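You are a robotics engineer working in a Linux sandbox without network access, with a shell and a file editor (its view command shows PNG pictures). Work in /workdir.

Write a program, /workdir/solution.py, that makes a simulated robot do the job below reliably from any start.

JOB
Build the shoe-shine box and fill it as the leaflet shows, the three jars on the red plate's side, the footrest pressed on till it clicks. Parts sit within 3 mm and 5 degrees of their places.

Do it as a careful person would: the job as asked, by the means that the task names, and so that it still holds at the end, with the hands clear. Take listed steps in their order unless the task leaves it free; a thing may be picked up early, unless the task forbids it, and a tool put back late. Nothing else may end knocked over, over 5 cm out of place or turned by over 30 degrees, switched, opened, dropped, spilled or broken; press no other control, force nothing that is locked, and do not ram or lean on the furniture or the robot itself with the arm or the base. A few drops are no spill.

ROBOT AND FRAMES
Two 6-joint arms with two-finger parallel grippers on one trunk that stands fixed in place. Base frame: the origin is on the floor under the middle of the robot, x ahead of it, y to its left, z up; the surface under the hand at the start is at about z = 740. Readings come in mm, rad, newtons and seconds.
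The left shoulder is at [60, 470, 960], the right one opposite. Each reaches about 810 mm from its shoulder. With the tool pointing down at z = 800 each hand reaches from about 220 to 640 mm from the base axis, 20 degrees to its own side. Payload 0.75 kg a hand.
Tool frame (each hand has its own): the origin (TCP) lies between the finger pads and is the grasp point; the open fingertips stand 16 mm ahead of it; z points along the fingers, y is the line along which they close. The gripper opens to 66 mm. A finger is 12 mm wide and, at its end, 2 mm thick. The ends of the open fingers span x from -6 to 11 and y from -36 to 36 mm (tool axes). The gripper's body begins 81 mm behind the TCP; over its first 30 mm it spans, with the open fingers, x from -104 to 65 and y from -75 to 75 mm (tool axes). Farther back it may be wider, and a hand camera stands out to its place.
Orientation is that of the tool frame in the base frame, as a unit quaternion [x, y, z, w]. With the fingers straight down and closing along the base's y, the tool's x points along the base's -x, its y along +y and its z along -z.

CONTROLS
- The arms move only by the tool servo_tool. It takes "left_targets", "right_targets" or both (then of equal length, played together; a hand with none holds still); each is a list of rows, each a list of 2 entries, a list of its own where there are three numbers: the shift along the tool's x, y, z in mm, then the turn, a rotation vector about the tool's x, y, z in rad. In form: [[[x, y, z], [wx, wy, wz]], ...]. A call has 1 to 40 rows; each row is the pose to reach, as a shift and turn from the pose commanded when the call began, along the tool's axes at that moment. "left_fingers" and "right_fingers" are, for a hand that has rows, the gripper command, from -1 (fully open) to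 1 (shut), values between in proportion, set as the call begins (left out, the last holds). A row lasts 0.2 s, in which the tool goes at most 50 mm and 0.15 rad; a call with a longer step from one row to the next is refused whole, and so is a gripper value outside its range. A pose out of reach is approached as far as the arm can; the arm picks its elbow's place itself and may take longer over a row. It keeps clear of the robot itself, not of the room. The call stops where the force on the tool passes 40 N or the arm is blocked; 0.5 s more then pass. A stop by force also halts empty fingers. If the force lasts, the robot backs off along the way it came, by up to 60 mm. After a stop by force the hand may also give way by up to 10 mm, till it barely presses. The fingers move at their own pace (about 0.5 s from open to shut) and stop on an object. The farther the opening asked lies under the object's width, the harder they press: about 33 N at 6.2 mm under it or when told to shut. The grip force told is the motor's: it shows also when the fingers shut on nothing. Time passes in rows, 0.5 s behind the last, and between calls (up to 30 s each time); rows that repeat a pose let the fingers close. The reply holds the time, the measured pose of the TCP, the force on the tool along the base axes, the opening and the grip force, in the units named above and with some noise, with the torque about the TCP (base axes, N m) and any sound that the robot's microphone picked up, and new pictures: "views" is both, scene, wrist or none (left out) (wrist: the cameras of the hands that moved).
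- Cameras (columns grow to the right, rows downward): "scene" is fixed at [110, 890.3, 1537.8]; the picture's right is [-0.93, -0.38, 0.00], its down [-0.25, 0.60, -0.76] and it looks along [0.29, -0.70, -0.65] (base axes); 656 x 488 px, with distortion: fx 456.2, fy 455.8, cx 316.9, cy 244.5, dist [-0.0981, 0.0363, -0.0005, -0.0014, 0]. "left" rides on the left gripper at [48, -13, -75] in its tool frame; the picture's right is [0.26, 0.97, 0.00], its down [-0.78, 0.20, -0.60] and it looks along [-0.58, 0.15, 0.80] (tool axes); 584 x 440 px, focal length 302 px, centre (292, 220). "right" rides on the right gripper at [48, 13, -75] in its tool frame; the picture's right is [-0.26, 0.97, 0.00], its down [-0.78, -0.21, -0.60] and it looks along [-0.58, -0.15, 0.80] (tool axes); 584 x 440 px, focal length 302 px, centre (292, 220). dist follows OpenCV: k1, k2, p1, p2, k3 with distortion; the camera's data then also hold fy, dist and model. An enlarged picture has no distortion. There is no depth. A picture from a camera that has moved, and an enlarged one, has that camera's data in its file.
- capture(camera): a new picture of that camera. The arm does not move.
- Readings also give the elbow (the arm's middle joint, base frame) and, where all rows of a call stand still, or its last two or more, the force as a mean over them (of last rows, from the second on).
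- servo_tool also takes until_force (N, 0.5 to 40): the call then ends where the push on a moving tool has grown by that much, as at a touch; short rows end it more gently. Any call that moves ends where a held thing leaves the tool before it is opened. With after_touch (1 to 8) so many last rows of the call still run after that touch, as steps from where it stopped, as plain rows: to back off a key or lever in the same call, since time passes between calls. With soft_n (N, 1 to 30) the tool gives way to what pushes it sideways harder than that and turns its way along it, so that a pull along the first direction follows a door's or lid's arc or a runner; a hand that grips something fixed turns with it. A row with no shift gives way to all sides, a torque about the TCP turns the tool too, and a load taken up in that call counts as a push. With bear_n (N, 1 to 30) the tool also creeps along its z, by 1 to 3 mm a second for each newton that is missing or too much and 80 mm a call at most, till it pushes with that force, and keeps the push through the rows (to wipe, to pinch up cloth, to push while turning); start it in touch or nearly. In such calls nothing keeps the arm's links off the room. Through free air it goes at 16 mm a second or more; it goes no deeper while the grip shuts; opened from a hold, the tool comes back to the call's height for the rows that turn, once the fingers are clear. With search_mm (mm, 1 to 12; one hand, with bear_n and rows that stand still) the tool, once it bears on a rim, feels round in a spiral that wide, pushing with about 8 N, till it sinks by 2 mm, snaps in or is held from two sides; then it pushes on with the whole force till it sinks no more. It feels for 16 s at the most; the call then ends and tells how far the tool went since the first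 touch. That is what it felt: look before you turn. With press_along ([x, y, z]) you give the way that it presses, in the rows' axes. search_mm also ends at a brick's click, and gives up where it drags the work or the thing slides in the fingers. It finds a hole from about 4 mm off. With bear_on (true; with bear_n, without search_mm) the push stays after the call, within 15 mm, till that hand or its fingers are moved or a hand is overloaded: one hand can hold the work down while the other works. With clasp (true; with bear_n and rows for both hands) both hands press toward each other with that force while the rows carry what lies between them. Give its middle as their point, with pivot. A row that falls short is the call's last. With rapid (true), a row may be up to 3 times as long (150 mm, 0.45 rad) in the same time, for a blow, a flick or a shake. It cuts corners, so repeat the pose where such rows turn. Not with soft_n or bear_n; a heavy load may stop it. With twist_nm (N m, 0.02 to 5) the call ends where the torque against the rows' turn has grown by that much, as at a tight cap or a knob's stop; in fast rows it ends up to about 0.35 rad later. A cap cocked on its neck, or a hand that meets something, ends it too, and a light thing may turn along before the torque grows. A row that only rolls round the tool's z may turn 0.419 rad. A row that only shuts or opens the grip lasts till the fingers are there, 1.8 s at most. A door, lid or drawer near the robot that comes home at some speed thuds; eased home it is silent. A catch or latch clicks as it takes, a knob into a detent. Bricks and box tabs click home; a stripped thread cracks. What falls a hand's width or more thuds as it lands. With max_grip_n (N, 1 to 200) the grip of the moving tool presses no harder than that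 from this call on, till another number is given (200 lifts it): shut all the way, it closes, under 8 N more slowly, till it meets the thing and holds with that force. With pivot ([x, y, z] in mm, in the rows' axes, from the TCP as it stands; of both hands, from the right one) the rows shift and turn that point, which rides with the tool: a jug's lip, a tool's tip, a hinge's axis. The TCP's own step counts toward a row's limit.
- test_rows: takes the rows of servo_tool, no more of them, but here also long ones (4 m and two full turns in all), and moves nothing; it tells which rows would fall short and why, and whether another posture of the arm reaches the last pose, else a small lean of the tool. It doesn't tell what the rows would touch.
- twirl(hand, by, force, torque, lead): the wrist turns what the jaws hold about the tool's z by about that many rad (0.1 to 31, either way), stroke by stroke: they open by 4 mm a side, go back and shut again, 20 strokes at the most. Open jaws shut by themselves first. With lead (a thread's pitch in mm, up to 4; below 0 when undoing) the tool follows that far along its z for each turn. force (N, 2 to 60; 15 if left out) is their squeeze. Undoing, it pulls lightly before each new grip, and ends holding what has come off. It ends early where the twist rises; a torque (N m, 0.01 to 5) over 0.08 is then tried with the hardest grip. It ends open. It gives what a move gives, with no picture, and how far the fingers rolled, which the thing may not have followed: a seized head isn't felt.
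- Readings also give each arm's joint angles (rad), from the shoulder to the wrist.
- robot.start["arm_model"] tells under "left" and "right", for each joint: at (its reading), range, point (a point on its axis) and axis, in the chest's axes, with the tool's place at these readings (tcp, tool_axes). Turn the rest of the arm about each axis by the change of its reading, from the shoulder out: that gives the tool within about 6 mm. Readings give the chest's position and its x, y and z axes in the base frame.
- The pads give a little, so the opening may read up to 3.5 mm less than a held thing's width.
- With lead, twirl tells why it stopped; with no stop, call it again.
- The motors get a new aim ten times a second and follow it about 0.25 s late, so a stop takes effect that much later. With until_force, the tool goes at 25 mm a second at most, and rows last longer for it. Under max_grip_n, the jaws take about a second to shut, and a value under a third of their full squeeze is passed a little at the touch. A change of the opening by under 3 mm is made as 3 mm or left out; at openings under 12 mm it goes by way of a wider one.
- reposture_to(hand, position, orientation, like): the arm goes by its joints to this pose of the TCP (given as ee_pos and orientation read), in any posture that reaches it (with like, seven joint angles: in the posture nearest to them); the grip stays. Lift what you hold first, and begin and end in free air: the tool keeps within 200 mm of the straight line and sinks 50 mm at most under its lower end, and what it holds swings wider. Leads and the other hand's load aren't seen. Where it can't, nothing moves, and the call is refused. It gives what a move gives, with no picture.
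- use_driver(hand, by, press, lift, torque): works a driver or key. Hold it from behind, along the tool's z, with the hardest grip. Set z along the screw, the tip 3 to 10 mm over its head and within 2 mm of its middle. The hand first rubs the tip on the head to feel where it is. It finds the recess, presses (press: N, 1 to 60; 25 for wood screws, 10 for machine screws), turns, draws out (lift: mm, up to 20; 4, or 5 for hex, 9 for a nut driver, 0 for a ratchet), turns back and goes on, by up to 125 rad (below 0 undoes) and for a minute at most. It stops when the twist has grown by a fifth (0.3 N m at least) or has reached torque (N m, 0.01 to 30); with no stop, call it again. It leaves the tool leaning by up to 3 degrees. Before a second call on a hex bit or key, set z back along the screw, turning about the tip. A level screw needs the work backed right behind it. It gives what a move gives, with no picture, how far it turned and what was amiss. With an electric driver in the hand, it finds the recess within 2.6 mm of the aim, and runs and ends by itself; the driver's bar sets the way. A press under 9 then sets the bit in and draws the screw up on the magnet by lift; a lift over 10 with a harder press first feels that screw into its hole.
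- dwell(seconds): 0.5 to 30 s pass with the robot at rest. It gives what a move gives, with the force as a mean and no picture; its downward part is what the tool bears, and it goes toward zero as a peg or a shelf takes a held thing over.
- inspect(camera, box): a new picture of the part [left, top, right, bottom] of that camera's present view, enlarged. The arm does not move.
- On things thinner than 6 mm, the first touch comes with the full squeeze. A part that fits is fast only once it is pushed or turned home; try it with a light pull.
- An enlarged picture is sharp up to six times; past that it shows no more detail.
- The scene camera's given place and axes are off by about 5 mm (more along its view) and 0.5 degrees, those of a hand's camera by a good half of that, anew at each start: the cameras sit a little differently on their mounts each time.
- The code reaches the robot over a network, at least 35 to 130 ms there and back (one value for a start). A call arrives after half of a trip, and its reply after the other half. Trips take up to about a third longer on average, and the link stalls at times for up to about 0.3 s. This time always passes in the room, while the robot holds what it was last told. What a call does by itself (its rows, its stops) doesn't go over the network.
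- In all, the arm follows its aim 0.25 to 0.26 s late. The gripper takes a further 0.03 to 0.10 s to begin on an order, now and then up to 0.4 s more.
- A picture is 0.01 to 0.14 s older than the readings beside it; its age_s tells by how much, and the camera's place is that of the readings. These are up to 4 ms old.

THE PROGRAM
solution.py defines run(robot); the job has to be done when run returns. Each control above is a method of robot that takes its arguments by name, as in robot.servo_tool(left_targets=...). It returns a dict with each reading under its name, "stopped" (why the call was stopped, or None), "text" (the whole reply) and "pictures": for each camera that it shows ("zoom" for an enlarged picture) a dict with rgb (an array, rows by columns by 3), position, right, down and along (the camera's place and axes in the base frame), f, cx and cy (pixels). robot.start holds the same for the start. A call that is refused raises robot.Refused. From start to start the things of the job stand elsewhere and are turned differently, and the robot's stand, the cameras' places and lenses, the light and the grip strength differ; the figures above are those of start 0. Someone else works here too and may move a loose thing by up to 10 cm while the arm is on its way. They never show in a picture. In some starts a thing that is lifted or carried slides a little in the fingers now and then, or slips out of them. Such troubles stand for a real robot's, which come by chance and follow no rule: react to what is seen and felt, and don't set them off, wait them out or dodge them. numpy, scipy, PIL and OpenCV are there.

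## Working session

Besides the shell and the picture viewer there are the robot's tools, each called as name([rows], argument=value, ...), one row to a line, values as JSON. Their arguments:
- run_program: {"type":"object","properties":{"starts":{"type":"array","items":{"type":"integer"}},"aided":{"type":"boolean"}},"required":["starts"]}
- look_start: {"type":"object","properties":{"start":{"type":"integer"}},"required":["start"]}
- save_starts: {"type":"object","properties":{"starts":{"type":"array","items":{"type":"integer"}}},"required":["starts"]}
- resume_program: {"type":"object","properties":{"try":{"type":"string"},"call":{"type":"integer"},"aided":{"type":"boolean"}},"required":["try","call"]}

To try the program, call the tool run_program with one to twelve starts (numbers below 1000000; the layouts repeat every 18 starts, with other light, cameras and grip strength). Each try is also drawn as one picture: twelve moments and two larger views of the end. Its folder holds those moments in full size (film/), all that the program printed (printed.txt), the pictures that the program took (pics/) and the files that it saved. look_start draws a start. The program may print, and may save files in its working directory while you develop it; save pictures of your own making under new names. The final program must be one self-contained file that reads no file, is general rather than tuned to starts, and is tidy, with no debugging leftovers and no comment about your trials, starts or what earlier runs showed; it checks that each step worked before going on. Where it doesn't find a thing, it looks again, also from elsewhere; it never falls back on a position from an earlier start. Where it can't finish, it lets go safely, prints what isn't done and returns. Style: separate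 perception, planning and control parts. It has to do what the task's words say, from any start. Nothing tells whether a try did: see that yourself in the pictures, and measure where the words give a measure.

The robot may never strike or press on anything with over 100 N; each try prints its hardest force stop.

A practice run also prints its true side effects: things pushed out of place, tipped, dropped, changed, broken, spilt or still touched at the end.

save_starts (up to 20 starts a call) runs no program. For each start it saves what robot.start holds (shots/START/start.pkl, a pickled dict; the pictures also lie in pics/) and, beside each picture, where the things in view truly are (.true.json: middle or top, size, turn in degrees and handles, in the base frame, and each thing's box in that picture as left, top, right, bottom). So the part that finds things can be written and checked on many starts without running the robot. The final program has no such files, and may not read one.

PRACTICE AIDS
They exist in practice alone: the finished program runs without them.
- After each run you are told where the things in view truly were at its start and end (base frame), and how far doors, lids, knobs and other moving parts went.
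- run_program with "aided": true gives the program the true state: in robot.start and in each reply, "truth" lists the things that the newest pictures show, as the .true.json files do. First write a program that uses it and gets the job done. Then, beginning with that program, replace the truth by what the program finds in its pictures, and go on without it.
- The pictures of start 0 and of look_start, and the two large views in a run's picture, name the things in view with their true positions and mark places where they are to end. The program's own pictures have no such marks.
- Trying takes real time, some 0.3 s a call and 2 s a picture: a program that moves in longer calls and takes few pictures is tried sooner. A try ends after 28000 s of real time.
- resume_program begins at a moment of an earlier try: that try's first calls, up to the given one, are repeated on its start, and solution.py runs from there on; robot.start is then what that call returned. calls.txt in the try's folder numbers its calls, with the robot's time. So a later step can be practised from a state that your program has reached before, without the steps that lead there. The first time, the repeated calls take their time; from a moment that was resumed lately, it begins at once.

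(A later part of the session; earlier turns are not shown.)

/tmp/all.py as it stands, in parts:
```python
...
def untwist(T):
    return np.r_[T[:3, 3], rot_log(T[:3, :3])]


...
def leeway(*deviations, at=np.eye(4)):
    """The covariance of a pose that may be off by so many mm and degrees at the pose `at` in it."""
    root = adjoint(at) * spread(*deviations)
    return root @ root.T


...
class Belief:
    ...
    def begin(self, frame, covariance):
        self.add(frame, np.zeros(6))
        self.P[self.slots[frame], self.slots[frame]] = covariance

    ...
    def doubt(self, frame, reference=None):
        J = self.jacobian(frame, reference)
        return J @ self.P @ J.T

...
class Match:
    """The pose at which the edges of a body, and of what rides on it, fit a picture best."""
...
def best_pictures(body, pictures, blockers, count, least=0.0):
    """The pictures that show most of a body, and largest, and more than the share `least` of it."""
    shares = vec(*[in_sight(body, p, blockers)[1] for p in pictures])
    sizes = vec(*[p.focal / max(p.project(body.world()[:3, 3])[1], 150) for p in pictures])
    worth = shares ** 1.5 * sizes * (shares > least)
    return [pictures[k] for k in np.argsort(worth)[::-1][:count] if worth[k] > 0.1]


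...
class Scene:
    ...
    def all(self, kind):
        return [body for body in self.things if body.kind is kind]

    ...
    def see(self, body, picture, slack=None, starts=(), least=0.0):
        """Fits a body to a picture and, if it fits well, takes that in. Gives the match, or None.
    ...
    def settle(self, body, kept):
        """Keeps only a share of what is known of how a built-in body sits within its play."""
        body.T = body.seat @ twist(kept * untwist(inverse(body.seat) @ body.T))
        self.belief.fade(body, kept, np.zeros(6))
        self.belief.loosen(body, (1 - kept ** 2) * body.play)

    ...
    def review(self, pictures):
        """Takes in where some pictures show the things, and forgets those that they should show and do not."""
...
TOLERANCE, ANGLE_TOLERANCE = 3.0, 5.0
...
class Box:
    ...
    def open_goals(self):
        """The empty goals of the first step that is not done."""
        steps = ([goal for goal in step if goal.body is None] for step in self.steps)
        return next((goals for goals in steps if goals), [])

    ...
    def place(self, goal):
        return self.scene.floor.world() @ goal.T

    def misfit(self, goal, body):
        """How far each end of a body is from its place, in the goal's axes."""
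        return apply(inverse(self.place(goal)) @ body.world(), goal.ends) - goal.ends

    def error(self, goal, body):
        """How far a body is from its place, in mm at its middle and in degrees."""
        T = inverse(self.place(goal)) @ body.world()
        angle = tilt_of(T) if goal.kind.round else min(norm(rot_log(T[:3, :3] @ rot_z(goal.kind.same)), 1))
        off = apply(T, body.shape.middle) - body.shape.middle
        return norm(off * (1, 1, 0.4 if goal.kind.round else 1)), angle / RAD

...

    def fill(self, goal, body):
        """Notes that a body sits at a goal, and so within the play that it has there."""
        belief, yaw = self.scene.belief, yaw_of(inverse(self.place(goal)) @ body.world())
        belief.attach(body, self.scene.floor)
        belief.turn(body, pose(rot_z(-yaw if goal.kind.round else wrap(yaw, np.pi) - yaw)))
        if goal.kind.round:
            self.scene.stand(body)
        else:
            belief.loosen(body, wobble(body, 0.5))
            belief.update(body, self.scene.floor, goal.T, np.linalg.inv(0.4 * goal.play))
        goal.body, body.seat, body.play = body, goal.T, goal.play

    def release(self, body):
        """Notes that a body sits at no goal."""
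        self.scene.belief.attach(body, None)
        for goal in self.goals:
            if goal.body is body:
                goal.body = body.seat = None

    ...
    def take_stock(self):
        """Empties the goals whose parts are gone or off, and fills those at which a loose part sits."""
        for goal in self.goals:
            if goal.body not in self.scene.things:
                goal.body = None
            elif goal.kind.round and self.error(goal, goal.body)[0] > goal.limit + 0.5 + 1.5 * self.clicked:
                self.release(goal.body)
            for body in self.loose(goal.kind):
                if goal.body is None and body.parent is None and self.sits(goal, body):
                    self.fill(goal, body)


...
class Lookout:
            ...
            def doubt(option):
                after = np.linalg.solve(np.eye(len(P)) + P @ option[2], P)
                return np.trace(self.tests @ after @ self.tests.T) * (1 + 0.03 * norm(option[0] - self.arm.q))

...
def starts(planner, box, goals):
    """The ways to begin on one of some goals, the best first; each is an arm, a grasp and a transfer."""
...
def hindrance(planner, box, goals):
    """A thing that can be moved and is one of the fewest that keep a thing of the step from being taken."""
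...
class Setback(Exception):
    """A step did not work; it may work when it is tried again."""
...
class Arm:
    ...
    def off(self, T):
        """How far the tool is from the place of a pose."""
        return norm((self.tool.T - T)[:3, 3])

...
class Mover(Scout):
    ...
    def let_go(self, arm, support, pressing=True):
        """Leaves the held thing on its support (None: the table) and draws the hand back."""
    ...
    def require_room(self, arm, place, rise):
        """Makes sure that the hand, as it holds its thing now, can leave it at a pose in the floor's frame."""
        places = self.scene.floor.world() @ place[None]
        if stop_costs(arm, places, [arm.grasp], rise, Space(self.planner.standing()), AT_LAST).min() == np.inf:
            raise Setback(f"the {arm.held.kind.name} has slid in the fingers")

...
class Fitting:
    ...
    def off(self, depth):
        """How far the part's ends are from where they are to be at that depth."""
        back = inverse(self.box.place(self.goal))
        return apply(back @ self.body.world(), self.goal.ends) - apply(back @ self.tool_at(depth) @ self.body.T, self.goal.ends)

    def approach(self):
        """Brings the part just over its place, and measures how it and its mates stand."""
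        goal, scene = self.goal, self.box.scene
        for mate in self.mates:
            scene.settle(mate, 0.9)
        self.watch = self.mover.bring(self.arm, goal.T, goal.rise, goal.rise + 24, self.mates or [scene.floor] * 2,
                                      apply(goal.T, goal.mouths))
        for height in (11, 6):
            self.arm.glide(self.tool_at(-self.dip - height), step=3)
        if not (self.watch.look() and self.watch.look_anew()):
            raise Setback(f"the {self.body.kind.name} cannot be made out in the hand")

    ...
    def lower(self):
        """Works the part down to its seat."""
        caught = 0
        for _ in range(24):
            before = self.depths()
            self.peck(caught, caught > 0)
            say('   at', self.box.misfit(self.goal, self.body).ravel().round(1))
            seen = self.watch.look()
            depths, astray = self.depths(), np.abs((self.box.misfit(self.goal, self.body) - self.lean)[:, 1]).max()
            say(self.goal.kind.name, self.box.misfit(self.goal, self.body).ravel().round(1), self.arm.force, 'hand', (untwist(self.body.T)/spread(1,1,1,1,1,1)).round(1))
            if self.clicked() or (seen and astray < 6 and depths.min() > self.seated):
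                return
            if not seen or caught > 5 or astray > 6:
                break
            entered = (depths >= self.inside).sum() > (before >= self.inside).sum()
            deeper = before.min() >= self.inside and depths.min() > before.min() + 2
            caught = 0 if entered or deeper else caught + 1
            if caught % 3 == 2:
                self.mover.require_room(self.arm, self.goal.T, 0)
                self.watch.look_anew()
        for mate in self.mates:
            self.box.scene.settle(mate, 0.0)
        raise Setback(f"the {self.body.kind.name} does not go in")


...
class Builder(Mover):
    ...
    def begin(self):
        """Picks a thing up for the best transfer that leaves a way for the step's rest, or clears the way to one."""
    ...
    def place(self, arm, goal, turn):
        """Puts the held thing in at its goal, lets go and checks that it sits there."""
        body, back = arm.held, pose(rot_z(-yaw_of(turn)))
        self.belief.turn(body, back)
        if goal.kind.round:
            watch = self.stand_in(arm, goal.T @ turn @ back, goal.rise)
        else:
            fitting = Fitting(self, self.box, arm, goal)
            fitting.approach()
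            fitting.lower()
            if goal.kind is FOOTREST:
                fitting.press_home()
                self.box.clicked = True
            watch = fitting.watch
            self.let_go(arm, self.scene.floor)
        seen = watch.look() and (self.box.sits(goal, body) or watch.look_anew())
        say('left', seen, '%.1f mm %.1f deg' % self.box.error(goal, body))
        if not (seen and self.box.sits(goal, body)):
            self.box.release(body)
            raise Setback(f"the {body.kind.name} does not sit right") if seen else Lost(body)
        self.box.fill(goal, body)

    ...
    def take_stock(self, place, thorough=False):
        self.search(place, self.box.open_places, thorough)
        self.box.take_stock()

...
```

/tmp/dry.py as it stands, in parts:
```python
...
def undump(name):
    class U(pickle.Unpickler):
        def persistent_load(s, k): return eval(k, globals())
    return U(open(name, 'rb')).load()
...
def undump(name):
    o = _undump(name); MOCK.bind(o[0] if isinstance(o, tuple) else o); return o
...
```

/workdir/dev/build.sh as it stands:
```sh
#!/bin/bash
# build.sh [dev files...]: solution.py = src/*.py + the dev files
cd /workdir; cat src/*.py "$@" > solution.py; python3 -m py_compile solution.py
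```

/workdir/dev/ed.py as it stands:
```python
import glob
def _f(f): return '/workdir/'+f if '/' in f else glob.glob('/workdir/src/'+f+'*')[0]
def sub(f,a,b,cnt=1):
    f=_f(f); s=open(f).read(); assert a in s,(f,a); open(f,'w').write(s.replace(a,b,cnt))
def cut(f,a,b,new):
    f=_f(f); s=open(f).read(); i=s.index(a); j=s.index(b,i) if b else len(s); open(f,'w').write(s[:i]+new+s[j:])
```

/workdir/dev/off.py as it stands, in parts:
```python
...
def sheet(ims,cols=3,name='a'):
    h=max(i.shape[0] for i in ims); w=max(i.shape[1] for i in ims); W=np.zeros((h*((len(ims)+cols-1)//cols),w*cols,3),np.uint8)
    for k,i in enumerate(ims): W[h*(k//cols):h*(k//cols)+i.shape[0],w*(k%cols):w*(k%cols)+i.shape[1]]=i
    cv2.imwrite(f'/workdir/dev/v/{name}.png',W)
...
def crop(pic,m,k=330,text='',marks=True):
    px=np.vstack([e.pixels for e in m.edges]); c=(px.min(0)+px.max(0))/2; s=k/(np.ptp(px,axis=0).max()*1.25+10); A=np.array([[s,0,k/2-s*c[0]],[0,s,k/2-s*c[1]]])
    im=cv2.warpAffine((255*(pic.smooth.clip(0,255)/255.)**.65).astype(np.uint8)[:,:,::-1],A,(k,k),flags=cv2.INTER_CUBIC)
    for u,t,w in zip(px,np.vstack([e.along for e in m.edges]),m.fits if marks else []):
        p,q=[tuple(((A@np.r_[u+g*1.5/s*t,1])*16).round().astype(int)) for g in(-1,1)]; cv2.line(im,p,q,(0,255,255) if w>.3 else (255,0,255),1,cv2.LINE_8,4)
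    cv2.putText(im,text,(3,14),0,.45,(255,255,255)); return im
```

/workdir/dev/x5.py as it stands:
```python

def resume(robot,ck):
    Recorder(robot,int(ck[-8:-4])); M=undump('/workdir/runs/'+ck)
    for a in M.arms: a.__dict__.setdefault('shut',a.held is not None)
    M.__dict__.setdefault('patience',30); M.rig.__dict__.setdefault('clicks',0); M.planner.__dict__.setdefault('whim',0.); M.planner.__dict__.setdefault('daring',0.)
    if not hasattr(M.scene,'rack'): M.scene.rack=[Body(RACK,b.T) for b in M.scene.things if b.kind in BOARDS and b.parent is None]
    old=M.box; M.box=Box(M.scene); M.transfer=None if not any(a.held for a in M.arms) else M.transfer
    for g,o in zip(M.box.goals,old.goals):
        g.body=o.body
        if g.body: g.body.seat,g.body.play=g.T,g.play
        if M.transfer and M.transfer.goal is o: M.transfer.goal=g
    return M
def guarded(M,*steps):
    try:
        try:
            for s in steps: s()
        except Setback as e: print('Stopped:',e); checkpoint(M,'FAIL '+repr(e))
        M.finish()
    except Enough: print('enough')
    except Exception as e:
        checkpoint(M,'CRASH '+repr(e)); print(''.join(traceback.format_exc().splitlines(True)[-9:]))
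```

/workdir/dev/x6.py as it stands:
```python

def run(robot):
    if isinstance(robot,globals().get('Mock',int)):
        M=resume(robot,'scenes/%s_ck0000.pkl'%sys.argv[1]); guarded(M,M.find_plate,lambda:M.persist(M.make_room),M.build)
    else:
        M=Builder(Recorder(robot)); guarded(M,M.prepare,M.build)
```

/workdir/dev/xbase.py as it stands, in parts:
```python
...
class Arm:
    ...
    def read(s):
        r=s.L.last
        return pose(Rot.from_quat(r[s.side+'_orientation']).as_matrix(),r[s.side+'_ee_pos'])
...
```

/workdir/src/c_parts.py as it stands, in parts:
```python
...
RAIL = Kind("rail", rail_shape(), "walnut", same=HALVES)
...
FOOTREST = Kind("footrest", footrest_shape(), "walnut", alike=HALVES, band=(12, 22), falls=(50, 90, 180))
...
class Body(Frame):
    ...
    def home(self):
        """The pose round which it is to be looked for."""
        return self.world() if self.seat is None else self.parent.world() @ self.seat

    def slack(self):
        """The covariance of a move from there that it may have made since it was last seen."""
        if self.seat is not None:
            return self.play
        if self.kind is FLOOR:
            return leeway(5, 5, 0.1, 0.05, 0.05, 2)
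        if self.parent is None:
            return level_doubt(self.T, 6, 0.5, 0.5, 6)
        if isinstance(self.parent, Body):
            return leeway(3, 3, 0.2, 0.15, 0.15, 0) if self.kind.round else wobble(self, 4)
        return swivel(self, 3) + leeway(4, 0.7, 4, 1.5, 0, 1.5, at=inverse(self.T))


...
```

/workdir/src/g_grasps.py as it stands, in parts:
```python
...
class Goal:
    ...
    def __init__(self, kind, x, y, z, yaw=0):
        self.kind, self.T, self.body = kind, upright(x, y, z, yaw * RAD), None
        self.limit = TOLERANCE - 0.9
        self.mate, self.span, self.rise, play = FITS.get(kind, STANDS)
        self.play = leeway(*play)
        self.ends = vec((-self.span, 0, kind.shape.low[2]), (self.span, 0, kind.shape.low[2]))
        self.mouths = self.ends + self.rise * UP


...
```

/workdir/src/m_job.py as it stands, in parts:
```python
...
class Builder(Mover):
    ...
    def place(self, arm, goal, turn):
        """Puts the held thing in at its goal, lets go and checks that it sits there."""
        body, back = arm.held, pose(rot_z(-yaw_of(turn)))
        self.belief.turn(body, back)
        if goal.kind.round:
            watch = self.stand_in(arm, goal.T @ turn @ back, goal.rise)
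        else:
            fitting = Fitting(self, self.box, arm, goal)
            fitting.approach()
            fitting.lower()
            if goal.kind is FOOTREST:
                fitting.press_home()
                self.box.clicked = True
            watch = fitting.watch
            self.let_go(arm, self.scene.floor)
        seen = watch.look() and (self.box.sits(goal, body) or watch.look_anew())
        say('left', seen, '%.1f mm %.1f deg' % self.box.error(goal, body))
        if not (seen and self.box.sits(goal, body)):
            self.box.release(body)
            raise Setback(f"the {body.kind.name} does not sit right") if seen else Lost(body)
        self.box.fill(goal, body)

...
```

```bash
cd /workdir; cat > dev/r4.py <<'E'
exec(open('/workdir/dev/off.py').read())
ims=[]
for f in sorted(glob.glob('/workdir/runs/03*/search*.pkl'))+sorted(glob.glob('/workdir/runs/02[6-9]*/search*.pkl')):
    M,pics=undump(f)
    if not all(g.body for g in M.box.goals[:13]): continue
    out=[]
    for g in M.box.goals[11:13]:
        b=g.body; b.play=leeway(1.5,1.5,3.5,1.5,2,1)
        tel=best_pictures(b,pics,M.scene.things,4,0.3); s=[]
        for p in tel:
            m0=Match(b,p,M.belief.doubt(b,p.camera),M.scene.things)
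            m=M.scene.see(b,p,b.slack()); s.append('%.2f>%.2f'%(m0.support,m.support if m else 0))
            if '49/search1102' in f and m: ims.append(crop(p,m,380))
        out.append('%.1f/%.1f '%M.box.error(g,b)+str(M.box.misfit(g,b)[:,2].round(1))+' '.join(s))
    print(f[14:-4],*out,sep=' | ')
sheet(ims,4)
E
python3 dev/r4.py
```

```text
030_start29/search1060 | 0.5/0.6 [-0.7 -0.2]0.85>0.85 0.89>0.89 0.87>0.87 0.69>0.69 | 0.2/0.3 [-0.1  0.4]0.83>0.83 0.75>0.75 0.81>0.81 0.76>0.76
030_start29/search977 | 0.5/0.5 [-0.7 -0.2]0.79>0.79 0.84>0.84 0.90>0.90 0.73>0.73 | 0.6/0.2 [0.2 0.5]0.85>0.85 0.84>0.84 0.72>0.72 0.83>0.83
030_start32/search1039 | 0.4/0.3 [-0.3 -0.3]0.84>0.84 0.88>0.88 0.85>0.85 0.95>0.95 | 0.5/0.1 [-0.  -0.3]0.87>0.87 0.75>0.75 0.78>0.78 0.80>0.80
030_start32/search1207 | 0.4/0.4 [-0.2 -0.4]0.93>0.93 0.85>0.85 0.87>0.87 0.84>0.84 | 0.6/0.2 [-0.1 -0.3]0.82>0.82 0.67>0.67 0.85>0.85 0.90>0.90
030_start32/search1227 | 0.4/0.3 [-0.2 -0.4]0.87>0.87 0.82>0.82 0.80>0.80 0.76>0.76 | 0.6/0.2 [-0.1 -0.3]0.92>0.92 0.80>0.80 0.67>0.67
030_start32/search1273 | 0.4/0.3 [-0.2 -0.4]0.87>0.87 0.83>0.83 0.92>0.92 0.88>0.88 | 0.6/0.2 [-0.1 -0.3]0.82>0.82 0.79>0.79 0.80>0.80 0.76>0.76
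030_start32/search1292 | 0.4/0.4 [-0.2 -0.4]0.81>0.81 0.78>0.78 0.66>0.66 0.83>0.83 | 0.6/0.1 [-0.1 -0.3]0.71>0.71 0.67>0.67 0.80>0.80 0.83>0.83
030_start32/search993 | 0.5/0.4 [-0.3 -0.4]0.85>0.85 0.86>0.86 0.85>0.85 0.83>0.83 | 0.6/0.3 [-0.1 -0.6]0.68>0.68 0.84>0.84 0.91>0.91 0.69>0.69
030_start40/search1120 | 0.5/0.2 [-0.6 -0.2]0.80>0.80 0.78>0.78 0.83>0.83 0.84>0.84 | 0.6/0.1 [-0.  -0.2]0.86>0.86 0.83>0.83 0.86>0.86 0.73>0.73
030_start40/search1178 | 0.6/0.3 [-0.5 -0.4]0.80>0.80 0.80>0.80 0.77>0.77 | 0.5/0.0 [0. 0.]0.88>0.88 0.83>0.83 0.86>0.86 0.92>0.92
031_start37/search1061 | 1.0/0.4 [-0.3 -0.6]0.75>0.75 0.63>0.63 0.80>0.80 0.82>0.82 | 0.4/0.4 [ 0.1 -0.1]0.59>0.59 0.78>0.78 0.70>0.70 0.84>0.84
031_start37/search1116 | 1.0/0.4 [-0.4 -0.6]0.63>0.63 0.77>0.77 0.84>0.84 0.83>0.83 | 0.4/0.3 [ 0.  -0.1]0.68>0.68 0.87>0.87
031_start49/search1102 | 7.3/4.5 [ 1.3 12.6]0.55>0.75 0.79>0.79 0.82>0.82 0.78>0.78 | 0.6/0.2 [-0.3 -0.2]0.93>0.93 0.77>0.77 0.71>0.71
031_start49/search974 | 0.5/0.4 [0.2 0.2]0.79>0.79 0.89>0.89 0.80>0.80 0.80>0.80 | 0.7/0.2 [-0.2 -0.1]0.90>0.90 0.74>0.74 0.77>0.77 0.70>0.70
031_start52/search1041 | 0.2/0.2 [-0.4  0.2]0.70>0.70 0.71>0.71 0.71>0.71 0.82>0.82 | 0.6/0.3 [0.1 0.4]0.85>0.85 0.93>0.93 0.83>0.83 0.86>0.86
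031_start52/search1101 | 0.2/0.3 [-0.6  0.2]0.83>0.83 0.78>0.78 0.67>0.67 0.82>0.82 | 0.6/0.4 [0.2 0.5]0.91>0.91 0.82>0.82
031_start52/search994 | 0.4/0.3 [-0.3  0.1]0.74>0.74 | 0.6/0.3 [-0.   0.4]0.93>0.93 0.78>0.78 0.84>0.84 0.49>0.49
026_start21/search1068 | 0.5/0.8 [ 0.  -0.4]0.76>0.76 0.59>0.59 | 0.6/0.5 [ 0.5 -0. ]0.67>0.67 0.66>0.66 0.61>0.61 0.63>0.63
026_start21/search1090 | 0.4/0.6 [-0.  -0.2] | 0.7/0.3 [0.5 0.1]0.74>0.74 0.75>0.75 0.68>0.68 0.70>0.70
026_start21/search1159 | 0.4/0.6 [ 0.2 -0.2]0.74>0.74 0.80>0.80 0.82>0.82 0.86>0.86 | 0.8/0.6 [0.8 0.3]0.67>0.67 0.74>0.74 0.65>0.65 0.56>0.56
026_start21/search1181 | 0.4/0.6 [ 0.1 -0.3]0.84>0.84 | 0.5/0.5 [0.5 0.2]0.76>0.76 0.77>0.77 0.77>0.77 0.77>0.77
026_start21/search1203 | 0.5/0.5 [ 0.1 -0.3]0.81>0.81 | 0.6/0.3 [0.5 0.3]0.76>0.76 0.78>0.78 0.63>0.63 0.77>0.77
026_start21/search903 | 0.3/0.5 [-0.  -0.2]0.81>0.81 | 0.9/0.4 [0.7 0.3]0.73>0.73 0.77>0.77 0.74>0.74 0.76>0.76
026_start21/search925 | 0.4/0.4 [-0.2 -0.2]0.86>0.86 | 0.8/0.4 [0.7 0.5]0.81>0.81 0.72>0.72 0.65>0.65 0.56>0.56
026_start21/search993 | 0.4/0.5 [ 0.2 -0.2]0.75>0.75 0.86>0.86 0.77>0.77 0.76>0.76 | 0.7/0.5 [0.1 0. ]0.66>0.66 0.73>0.73 0.59>0.59 0.69>0.69
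026_start23/search1013 | 1.3/0.1 [-0.3 -0.4] | 0.5/0.4 [ 0.3 -0.1]0.83>0.83
026_start23/search1037 | 1.3/0.1 [-0.3 -0.4] | 0.3/0.2 [-0.2  0.2]0.81>0.81 0.82>0.82 0.80>0.80
026_start23/search1060 | 1.1/0.1 [-0.6 -0.2]0.65>0.65 | 0.7/0.3 [ 0.5 -0. ]0.83>0.83 0.66>0.66
026_start23/search810 | 1.2/0.1 [-0.2 -0.3] | 2.6/1.2 [2.5 1.6]0.59>0.83 0.52>0.68
026_start23/search832 | 0.9/0.2 [-0.2 -0.6]0.77>0.77 | 0.7/0.3 [0.  0.4]0.77>0.77 0.82>0.82 0.77>0.77
026_start23/search854 | 1.1/0.2 [-0.6 -0.1]0.65>0.65 | 0.4/0.1 [0.1 0.4]0.82>0.82 0.80>0.80 0.68>0.68 0.65>0.65
026_start23/search877 | 1.0/0.2 [-0.6 -0. ]0.69>0.69 | 0.7/0.3 [ 0.2 -0.2]0.80>0.80 0.91>0.91 0.68>0.68
026_start23/search899 | 1.2/0.1 [-0.3 -0.3] | 2.1/0.3 [-0.8 -1.1]0.78>0.78 0.83>0.83 0.60>0.75 0.85>0.85
026_start23/search921 | 1.0/0.2 [-0.6 -0. ]0.70>0.70 | 0.6/0.1 [0.3 0.1]0.84>0.84 0.68>0.68
026_start23/search945 | 3.9/2.9 [-2.7 -2.4]0.58>0.85 | 0.5/0.3 [0.2 0.1]0.78>0.78 0.75>0.75 0.75>0.75
026_start23/search967 | 1.3/0.1 [-0.3 -0.4] | 1.9/0.5 [-0.4 -0.9]0.76>0.76 0.64>0.70
026_start23/search991 | 1.3/0.1 [-0.3 -0.4] | 0.5/0.4 [ 0.3 -0.1]0.84>0.84
026_start25/search1016 | 0.5/0.5 [-0.1 -0.8]0.74>0.74 0.82>0.82 0.97>0.97 0.96>0.96 | 0.4/0.3 [-0.2  0.3]0.88>0.88 0.89>0.89 0.82>0.82 0.86>0.86
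026_start25/search1084 | 0.4/0.6 [-0.3  0.1]0.81>0.81 0.83>0.83 0.79>0.79 0.79>0.79 | 0.3/0.2 [-0.  0.]0.90>0.90 0.87>0.87
026_start25/search1302 | 0.4/0.7 [-0.1  0.1] | 0.5/0.5 [0.2 0.5]0.80>0.80 0.80>0.80 0.72>0.72
026_start25/search1379 | 0.5/0.7 [-0.6  0. ]0.89>0.89 0.93>0.93 0.78>0.78 0.84>0.84 | 0.5/0.5 [-0.2  0.9]0.86>0.86 0.88>0.88 0.82>0.82 0.85>0.85
026_start26/search699 | 0.3/0.3 [ 0.  -0.7]0.68>0.68 | 0.5/0.2 [ 0.1 -0.1]
026_start26/search713 | 0.5/0.1 [ 0. -0.] | 0.5/0.2 [ 0.  -0.1]0.70>0.70
026_start26/search727 | 0.4/0.3 [ 0.  -0.6]0.67>0.67 0.63>0.63 | 0.4/0.3 [ 0.1 -0.2]0.64>0.64
026_start26/search741 | 0.3/0.2 [ 0.1 -0.5]0.73>0.73 | 0.4/0.5 [ 0.1 -0.1]0.81>0.81 0.72>0.72
026_start26/search755 | 0.5/0.1 [ 0. -0.] | 0.4/0.2 [ 0.1 -0.1]0.72>0.72
026_start26/search769 | 0.4/0.3 [ 0.1 -0.7]0.71>0.71 | 0.5/0.2 [ 0.1 -0.1]
026_start26/search783 | 0.4/0.2 [ 0.1 -0.3]0.68>0.68 | 0.4/0.2 [ 0.1 -0.2]0.62>0.62 0.73>0.73
026_start26/search797 | 0.5/0.1 [ 0. -0.] | 0.4/0.2 [ 0.1 -0.1]0.78>0.78
026_start26/search811 | 0.3/0.3 [ 0.1 -0.6]0.68>0.68 | 0.4/0.1 [-0.2  0.1]0.70>0.70
026_start26/search825 | 0.5/0.1 [ 0. -0.] | 0.5/0.4 [ 0.1 -0.1]0.69>0.69
026_start26/search839 | 0.5/0.1 [ 0. -0.] | 0.4/0.1 [ 0.1 -0.1]0.72>0.72
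026_start26/search853 | 0.5/0.1 [ 0. -0.] | 0.5/0.2 [ 0.1 -0.1]
026_start27/search1114 | 0.4/0.2 [ 0.2 -0.2]0.79>0.79 0.82>0.82 | 1.0/0.1 [0.5 0.8]0.80>0.80 0.61>0.61 0.83>0.83 0.83>0.83
026_start27/search1251 | 0.9/0.1 [0.2 0.1] | 0.5/0.3 [ 0.  -0.2]
026_start27/search1263 | 1.1/0.2 [ 0.2 -0.2]0.73>0.73 | 0.1/0.2 [ 0.2 -0. ]0.68>0.68
026_start27/search1275 | 1.0/0.1 [-0.   0.2]0.62>0.62 | 0.4/0.3 [ 0.4 -0.2]0.62>0.62 0.66>0.66
026_start27/search1289 | 0.9/0.1 [0.2 0.1] | 0.5/0.3 [ 0.  -0.2]
026_start27/search1301 | 0.9/0.1 [0.2 0.1] | 0.5/0.3 [ 0.  -0.2]
026_start27/search1313 | 1.1/0.1 [0. 0.]0.67>0.67 | 0.3/0.3 [ 0.2 -0.1]0.67>0.67
026_start27/search1325 | 1.1/0.1 [-0.1  0.1]0.73>0.73 | 0.2/0.1 [ 0.1 -0. ]0.75>0.75
026_start27/search1339 | 0.9/0.1 [0.2 0.1] | 0.5/0.3 [ 0.  -0.2]
026_start27/search1351 | 1.0/0.1 [-0.   0.1]0.59>0.59 | 0.7/0.3 [-0.1 -0.4]0.64>0.64
026_start27/search1363 | 0.9/0.1 [0.2 0.1] | 0.1/0.2 [ 0.2 -0.2]0.78>0.78
026_start27/search1375 | 1.0/0.1 [0.1 0. ]0.77>0.77 | 0.1/0.1 [ 0.1 -0.1]0.68>0.68
026_start27/search1389 | 1.0/0.1 [0.  0.1]0.57>0.57 | 0.9/0.3 [-0.2 -0.4]0.62>0.62
026_start27/search815 | 0.7/0.1 [ 0.1 -0. ]0.74>0.74 | 0.8/0.1 [0.2 0. ]0.78>0.78 0.63>0.63 0.76>0.76 0.75>0.75
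026_start27/search837 | 0.6/0.2 [ 0.2 -0.2]0.70>0.70 | 0.9/0.1 [ 0.1 -0. ]0.73>0.73 0.80>0.80 0.66>0.66 0.62>0.62
026_start27/search859 | 0.6/0.3 [0.2 0. ]0.75>0.75 | 0.7/0.6 [ 0.2 -0.2]0.79>0.79 0.77>0.77 0.63>0.63 0.83>0.83
028_start26/search726 | 0.6/0.3 [ 0.2 -0.4]0.74>0.74 | 0.3/0.4 [ 0.4 -0.2]0.72>0.72 0.66>0.66
029_start30/search1340 | 0.5/0.2 [0.5 0.2]0.87>0.87 0.65>0.65 0.61>0.61 0.83>0.83 | 0.8/0.5 [-0.4 -0.5]0.78>0.78 0.77>0.77 0.85>0.85 0.76>0.76
029_start30/search1466 | 0.5/0.2 [0.6 0.3]0.70>0.70 0.91>0.91 0.60>0.60 | 0.8/0.5 [-0.4 -0.5]0.85>0.85 0.84>0.84 0.96>0.96 0.81>0.81
029_start30/search1512 | 0.5/0.4 [0.6 0.3]0.70>0.70 0.83>0.83 0.89>0.89 0.91>0.91 | 0.8/0.6 [-0.4 -0.5]0.82>0.82 0.75>0.75 0.85>0.85 0.89>0.89
029_start30/search1693 | 0.6/0.2 [0.6 0.5]0.89>0.89 0.62>0.62 0.89>0.89 0.83>0.83 | 0.8/0.6 [-0.3 -0.5]0.85>0.85 0.87>0.87
029_start30/search1797 | 0.5/0.3 [0.6 0.4]0.84>0.84 0.61>0.61 0.88>0.88 0.73>0.73 | 0.8/0.6 [-0.3 -0.5]0.18>0.00 0.28>0.00 0.09>0.00 0.12>0.00
029_start30/search1854 | 0.5/0.3 [0.5 0.5]0.84>0.84 0.75>0.75 0.89>0.89 0.84>0.84 | 0.8/0.6 [-0.3 -0.5]0.21>0.00 0.24>0.00 0.14>0.00 0.18>0.00
029_start39/search1091 | 0.5/0.1 [-0.4 -0.3]0.82>0.82 0.76>0.76 0.84>0.84 0.82>0.82 | 0.5/0.3 [-0.6 -0.1]0.80>0.80 0.83>0.83 0.81>0.81 0.82>0.82
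029_start39/search1121 | 0.5/0.1 [-0.5 -0.3]0.84>0.84 0.81>0.81 | 0.5/0.2 [-0.5 -0.1]0.93>0.93 0.69>0.69 0.72>0.72 0.87>0.87
029_start39/search1167 | 0.3/0.1 [-0.2 -0.2]0.74>0.74 0.84>0.84 0.62>0.62 0.76>0.76 | 0.5/0.2 [-0.4 -0.1]0.92>0.92 0.69>0.69 0.71>0.71 0.87>0.87
029_start39/search1253 | 0.4/0.1 [-0.3 -0.1]0.86>0.86 0.74>0.74 0.77>0.77 | 0.5/0.2 [-0.4 -0.1]0.85>0.85 0.81>0.81 0.85>0.85 0.73>0.73
029_start39/search1299 | 0.3/0.1 [-0.3 -0.1]0.64>0.64 0.83>0.83 0.76>0.76 0.78>0.78 | 0.5/0.2 [-0.4 -0.1]0.85>0.85 0.81>0.81 0.78>0.78 0.65>0.65
029_start39/search1415 | 0.3/0.2 [-0.3 -0.1]0.87>0.87 0.81>0.81 0.82>0.82 0.82>0.82 | 0.5/0.2 [-0.4 -0.1]0.78>0.78 0.83>0.83 0.62>0.62 0.85>0.85
```

View /workdir/dev/v/a.png

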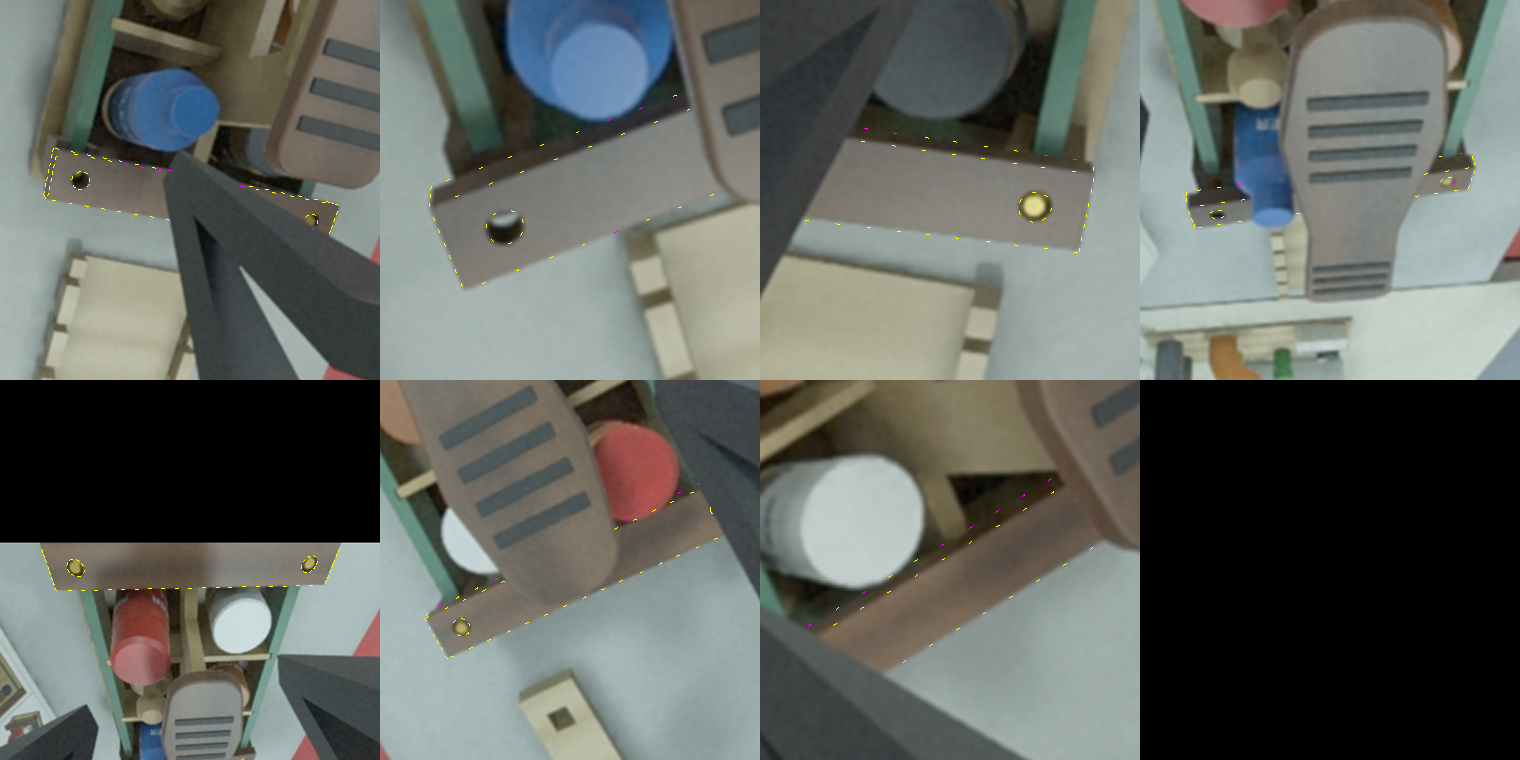

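```bash
cd /workdir; python3 - <<'E'
exec(open('/workdir/dev/ed.py').read())
sub('c_','''        if self.seat is not None:
            return self.play
''','''        if self.seat is not None:
            return self.play + (self.kind is RAIL) * leeway(0, 0, 3.5, 1.3, 2, 0)
''')
sub('g_','''    def fill(self, goal, body):''','''    def displaced(self, goal):
        """Whether the part at a goal has clearly left its place."""
        if goal.kind is RAIL:
            return self.misfit(goal, goal.body)[:, 2].max() > 4.5
        return goal.kind.round and self.error(goal, goal.body)[0] > goal.limit + 0.3 + 0.9 * self.clicked

    def snap(self, goal, body):
        """Notes that a body, left on the box, is where it clicked home."""
        body.T = goal.T
        self.scene.belief.begin(body, goal.play)

    def fill(self, goal, body):''')
sub('g_','''            elif goal.kind.round and self.error(goal, goal.body)[0] > goal.limit + 0.5 + 1.5 * self.clicked:''','''            elif self.displaced(goal):''')
sub('m_','''            self.let_go(arm, self.scene.floor)
''','''            self.let_go(arm, self.scene.floor)
            if goal.kind is FOOTREST:
                self.box.snap(goal, body)
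''')
sub('l_','''                self.mover.require_room(self.arm, self.goal.T, 0)
''','''                self.mover.require_room(self.arm, self.goal.T, 0)
                self.doubt_mates(0.7)
''')
sub('l_','''        for mate in self.mates:
            self.box.scene.settle(mate, 0.0)
''','''        self.doubt_mates(0.0)
''')
sub('l_','''        for mate in self.mates:
            scene.settle(mate, 0.9)
''','''        self.doubt_mates(0.9)
''')
sub('l_','''    def approach(self):''','''    def doubt_mates(self, kept):
        for mate in self.mates:
            self.box.scene.settle(mate, kept)

    def approach(self):''')
E
for d in runs/029* runs/03*; do echo $d $(grep final $d/say.txt | tail -1 | grep -o "[0-9.]*/[0-9.]*" | tail -7); done; grep -h "left True" runs/029*/say.txt runs/03*/say.txt | wc -l; grep -h -A1 "] stand" runs/03*/say.txt | grep -o "left True [0-9.]*" | cut -d' ' -f3 | sort -n | tr '\n' ' '
cat > dev/r5.py <<'E'
exec(open('/workdir/dev/off.py').read())
exec(open('/workdir/dev/x5.py').read())
say=lambda *a:print(*a)
M,pics=undump('/workdir/runs/031_start49/search1102.pkl')
M.scene.review(pics); M.box.take_stock(); goals=M.box.open_goals(); print([g.kind.name for g in goals])
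o=next(starts(M.planner,M.box,goals),None); print(o and (o[0].side,untwist(o[1].T)))
if o is None: print(hindrance(M.planner,M.box,goals))
E
python3 dev/r5.py
```

```text
runs/029_start30 0.8/0.6 2.6/0.5 1.0/0.3 0.4/0.4 2.3/0.3 0.9/0.2 0.7/0.7
runs/029_start39
runs/030_start29 0.4/0.1 0.6/0.0 0.2/0.0 0.5/0.0 2.2/0.0 0.4/0.0 1.3/0.5
runs/030_start32
runs/030_start40 1.5/0.1 0.8/0.1 1.5/0.1 0.9/0.0 1.4/0.1 1.5/0.0 0.7/0.5
runs/031_start37 2.2/0.1 1.2/0.0 0.9/0.0 1.0/0.0 2.0/0.0 2.2/0.1 0.2/0.2
runs/031_start49 0.7/0.0 0.3/0.0 0.4/0.1 0.3/0.0 1.6/0.1 1.3/0.1 1.4/1.2
runs/031_start52 0.3/0.1 1.4/0.0 0.1/0.0 0.5/0.1 1.4/0.1 0.3/0.0 0.9/0.7
193
0.1 0.2 0.2 0.3 0.3 0.3 0.3 0.3 0.4 0.4 0.4 0.5 0.6 0.6 0.6 0.6 0.6 0.7 0.7 0.7 0.7 0.9 0.9 1.0 1.1 1.1 1.3 1.3 1.3 1.4 1.4 1.4 1.6 2.0 2.0 2.1 2.3 2.6 3.2 6.6 ['rail']
None
None
```

```bash
cd /workdir; python3 - <<'E'
exec(open('/workdir/dev/ed.py').read())
sub('g_','''        self.limit = TOLERANCE - 0.9
''','''        self.limit = TOLERANCE - 1.3
''')
sub('g_','''goal.limit + 0.3 + 0.9 * self.clicked''','''goal.limit + 0.5 + 1.3 * self.clicked''')
sub('m_','''            self.box.release(body)
            raise Setback(f"the {body.kind.name} does not sit right")''','''            self.box.release(body)
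            goal.limit += 0.3 * (seen and goal.limit < TOLERANCE - 0.6)
            raise Setback(f"the {body.kind.name} does not sit right")''')
E
dev/build.sh dev/rec.py dev/x5.py dev/x6.py; cat dev/dryall.sh; timeout 560 dev/dryall.sh 3 7 2>&1 | tail -12
```

```text
#!/bin/bash
cd /workdir; echo "$@" | tr ' ' '\n' | xargs -P2 -I{} sh -c 'dev/dry.sh {} > /tmp/out_{} 2>&1'; for l in "$@"; do python3 dev/sum.py /tmp/mock_$l/say.txt; done
mock_3  cp:R. cp:R. cp:R+S cp:L. cp:R+S cp:L. lp:L. lp:L+S lp:L. sp:L. sp:L. d:L. d:L. hb:L. r:L. r:L. bj:R. bj:R+S bj:L. wj:R. b:R+S b:L. b:R+S b:L. c:R. f:R. 227s [805]
mock_7  cp:R. cp:R. cp:R+S cp:L. cp:R+S cp:L. lp:L. lp:L+S lp:R. sp:L. sp:L+S sp:R. d:L. d:L. hb:L. r:R. r:L. bj:R. bj:R. wj:R. b:R. b:R. c:R. f:R. 166s [755]
```

run_program(starts=[54,66,68,57])

```text
start 54: the program ran to its end; ended at 2025 s after 1136 calls; force stops 1, the hardest at 40 N; side effects: none; picture: runs/032_start54/film.png
truly, at the start (base frame, mm): box floor middle [455.0, 80.0, 750.0], turned -90.0 degrees; long green panel middle [453.0, 513.0, 769.0], turned -1.0 degrees; short green panel middle [452.0, 433.0, 769.0], turned -1.0 degrees; slotted divider middle [451.0, 353.0, 769.0], turned -1.0 degrees; brown rail middle [289.0, 216.0, 746.0], turned 172.0 degrees; long green panel middle [453.0, 473.0, 769.0], turned -1.0 degrees; short green panel middle [452.0, 393.0, 769.0], turned -1.0 degrees; slotted divider middle [451.0, 313.0, 769.0], turned -1.0 degrees; brown rail middle [282.0, -2.0, 746.0], turned -5.0 degrees; handle board middle [454.0, 553.0, 813.0], turned -1.0 degrees; corner post middle [591.0, 57.0, 775.0], turned 10.0 degrees; corner post middle [570.0, -273.0, 775.0], turned 147.0 degrees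; corner post middle [470.0, -202.0, 775.0], turned 153.0 degrees; corner post middle [450.0, -129.0, 775.0], turned -76.0 degrees; black cream jar middle [704.0, -305.0, 771.0], turned 19.0 degrees; brown cream jar middle [667.0, -149.0, 771.0], turned 7.0 degrees
truly, at the end (base frame, mm): box floor middle [458.0, 77.0, 750.0], turned -88.0 degrees; long green panel middle [380.0, 74.0, 783.0], turned -88.0 degrees; slotted divider middle [460.0, 36.0, 783.0], turned -178.0 degrees; brown rail middle [453.0, 202.0, 812.0], turned -87.0 degrees; long green panel middle [536.0, 80.0, 783.0], turned 92.0 degrees; short green panel middle [453.0, 202.0, 783.0], turned -178.0 degrees; slotted divider middle [457.0, 116.0, 783.0], turned -178.0 degrees; brown rail middle [463.0, -48.0, 812.0], turned -88.0 degrees; handle board middle [458.0, 76.0, 827.0], turned -88.0 degrees; corner post middle [375.0, 199.0, 783.0], turned -88.0 degrees; corner post middle [541.0, -45.0, 783.0], turned 93.0 degrees; corner post middle [531.0, 205.0, 783.0], turned -178.0 degrees; black cream jar middle [415.0, 156.0, 791.0], turned 81.0 degrees; brown cream jar middle [419.0, 76.0, 791.0], turned 9.0 degrees; white cream jar middle [423.0, -3.0, 791.0], turned -100.0 degrees; blue cleaner bottle middle [493.0, 159.0, 811.0], turned 48.0 degrees
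The box is built and filled.

start 66: the program ran to its end; ended at 2051 s after 1154 calls; force stops 0; side effects: none; picture: runs/032_start66/film.png
truly, at the start (base frame, mm): box floor middle [484.0, 142.0, 750.0], turned 81.0 degrees; long green panel middle [438.0, 560.0, 769.0], turned 5.0 degrees; short green panel middle [445.0, 480.0, 769.0], turned 5.0 degrees; slotted divider middle [452.0, 401.0, 769.0], turned 5.0 degrees; brown rail middle [278.0, 281.0, 746.0], turned 2.0 degrees; long green panel middle [442.0, 520.0, 769.0], turned 5.0 degrees; short green panel middle [449.0, 440.0, 769.0], turned 5.0 degrees; slotted divider middle [456.0, 361.0, 769.0], turned 5.0 degrees; brown rail middle [272.0, 48.0, 746.0], turned -1.0 degrees; handle board middle [434.0, 600.0, 813.0], turned 5.0 degrees; corner post middle [488.0, -88.0, 754.0], turned 64.0 degrees; corner post middle [682.0, -104.0, 775.0], turned -47.0 degrees; corner post middle [534.0, -68.0, 775.0], turned 144.0 degrees; corner post middle [531.0, -331.0, 775.0], turned 99.0 degrees; black cream jar middle [413.0, -357.0, 771.0], turned 54.0 degrees; brown cream jar middle [597.0, -217.0, 771.0], turned 178.0 degrees
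truly, at the end (base frame, mm): box floor middle [424.0, 152.0, 750.0], turned 82.0 degrees; long green panel middle [347.0, 163.0, 783.0], turned -99.0 degrees; short green panel middle [406.0, 28.0, 783.0], turned -8.0 degrees; slotted divider middle [419.0, 112.0, 783.0], turned 172.0 degrees; brown rail middle [406.0, 28.0, 812.0], turned -98.0 degrees; long green panel middle [503.0, 140.0, 783.0], turned 81.0 degrees; short green panel middle [444.0, 275.0, 783.0], turned 172.0 degrees; slotted divider middle [432.0, 191.0, 783.0], turned -8.0 degrees; brown rail middle [446.0, 261.0, 820.0], turned -98.0 degrees; handle board middle [425.0, 151.0, 828.0], turned 81.0 degrees; corner post middle [522.0, 265.0, 783.0], turned -91.0 degrees; corner post middle [483.0, 17.0, 783.0], turned 82.0 degrees; corner post middle [365.0, 287.0, 783.0], turned -99.0 degrees; corner post middle [328.0, 40.0, 783.0], turned -8.0 degrees; black cream jar middle [413.0, -357.0, 771.0], turned 54.0 degrees; brown cream jar middle [597.0, -217.0, 771.0], turned 178.0 degrees
Stopped: there is no way to take the rail
Not done: rail, brown jar, black jar, white jar, brush, bottle, can, footrest.

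start 68: the program ran to its end; ended at 1954 s after 1058 calls; force stops 0; side effects: none; picture: runs/032_start68/film.png
truly, at the start (base frame, mm): box floor middle [500.0, 12.0, 750.0], turned -84.0 degrees; long green panel middle [488.0, 421.0, 769.0], turned 0.0 degrees; short green panel middle [488.0, 341.0, 769.0], turned 0.0 degrees; slotted divider middle [488.0, 261.0, 769.0], turned 0.0 degrees; brown rail middle [329.0, 205.0, 746.0], turned 0.0 degrees; long green panel middle [488.0, 381.0, 769.0], turned 0.0 degrees; short green panel middle [488.0, 301.0, 769.0], turned 0.0 degrees; slotted divider middle [488.0, 221.0, 769.0], turned 0.0 degrees; brown rail middle [329.0, -69.0, 746.0], turned -1.0 degrees; handle board middle [488.0, 461.0, 813.0], turned 0.0 degrees; corner post middle [535.0, -331.0, 775.0], turned -66.0 degrees; corner post middle [650.0, -260.0, 775.0], turned 157.0 degrees; corner post middle [668.0, -348.0, 775.0], turned -74.0 degrees; corner post middle [383.0, -182.0, 775.0], turned 144.0 degrees; black cream jar middle [545.0, -479.0, 771.0], turned 157.0 degrees; brown cream jar middle [705.0, -171.0, 771.0], turned -173.0 degrees
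truly, at the end (base frame, mm): box floor middle [477.0, 25.0, 750.0], turned -84.0 degrees; long green panel middle [555.0, 33.0, 783.0], turned 96.0 degrees; short green panel middle [464.0, 149.0, 783.0], turned -174.0 degrees; slotted divider middle [482.0, -15.0, 783.0], turned 6.0 degrees; brown rail middle [464.0, 149.0, 812.0], turned 96.0 degrees; long green panel middle [399.0, 17.0, 783.0], turned -84.0 degrees; short green panel middle [491.0, -100.0, 783.0], turned 6.0 degrees; slotted divider middle [473.0, 65.0, 783.0], turned 6.0 degrees; brown rail middle [491.0, -99.0, 812.0], turned -84.0 degrees; handle board middle [478.0, 25.0, 827.0], turned -84.0 degrees; corner post middle [387.0, 141.0, 783.0], turned -84.0 degrees; corner post middle [568.0, -92.0, 783.0], turned 96.0 degrees; corner post middle [542.0, 157.0, 783.0], turned -174.0 degrees; corner post middle [413.0, -107.0, 783.0], turned 6.0 degrees; black cream jar middle [432.0, 101.0, 791.0], turned 123.0 degrees; brown cream jar middle [439.0, 22.0, 791.0], turned 178.0 degrees
The box is built and filled.

start 57: the program ran to its end; ended at 2782 s after 1479 calls; force stops 0; side effects: none; picture: runs/032_start57/film.png
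truly, at the start (base frame, mm): box floor middle [459.0, 93.0, 750.0], turned -93.0 degrees; long green panel middle [534.0, 482.0, 769.0], turned -5.0 degrees; short green panel middle [526.0, 403.0, 769.0], turned -5.0 degrees; slotted divider middle [519.0, 323.0, 769.0], turned -5.0 degrees; brown rail middle [291.0, 248.0, 746.0], turned 7.0 degrees; long green panel middle [530.0, 443.0, 769.0], turned -5.0 degrees; short green panel middle [523.0, 363.0, 769.0], turned -5.0 degrees; slotted divider middle [516.0, 283.0, 769.0], turned -5.0 degrees; brown rail middle [279.0, -32.0, 746.0], turned -3.0 degrees; handle board middle [537.0, 522.0, 813.0], turned -5.0 degrees; corner post middle [528.0, -214.0, 775.0], turned 62.0 degrees; corner post middle [732.0, -292.0, 775.0], turned -57.0 degrees; corner post middle [396.0, -400.0, 775.0], turned -3.0 degrees; corner post middle [664.0, -217.0, 775.0], turned -39.0 degrees; black cream jar middle [482.0, -393.0, 771.0], turned 9.0 degrees; brown cream jar middle [530.0, -135.0, 771.0], turned 136.0 degrees
truly, at the end (base frame, mm): box floor middle [458.0, 94.0, 750.0], turned -93.0 degrees; long green panel middle [536.0, 78.0, 783.0], turned 87.0 degrees; short green panel middle [465.0, 214.0, 783.0], turned 173.0 degrees; slotted divider middle [460.0, 128.0, 783.0], turned 173.0 degrees; brown rail middle [464.0, 213.0, 812.0], turned -97.0 degrees; long green panel middle [380.0, 98.0, 783.0], turned -93.0 degrees; short green panel middle [451.0, -38.0, 783.0], turned -9.0 degrees; slotted divider middle [456.0, 48.0, 783.0], turned -7.0 degrees; brown rail middle [451.0, -38.0, 812.0], turned 82.0 degrees; handle board middle [458.0, 88.0, 827.0], turned 87.0 degrees; corner post middle [521.0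, -84.0, 759.0], turned -119.0 degrees; corner post middle [546.0, 260.0, 763.0], turned 176.0 degrees; corner post middle [374.0, -27.0, 783.0], turned -3.0 degrees; corner post middle [387.0, 223.0, 783.0], turned -94.0 degrees; black cream jar middle [424.0, 178.0, 791.0], turned 127.0 degrees; brown cream jar middle [420.0, 97.0, 791.0], turned -167.0 degrees
Stopped: there is no way to take the corner post
Not done: corner post, corner post, corner post, long panel, short panel, divider, divider, handle board, rail, footrest.
```

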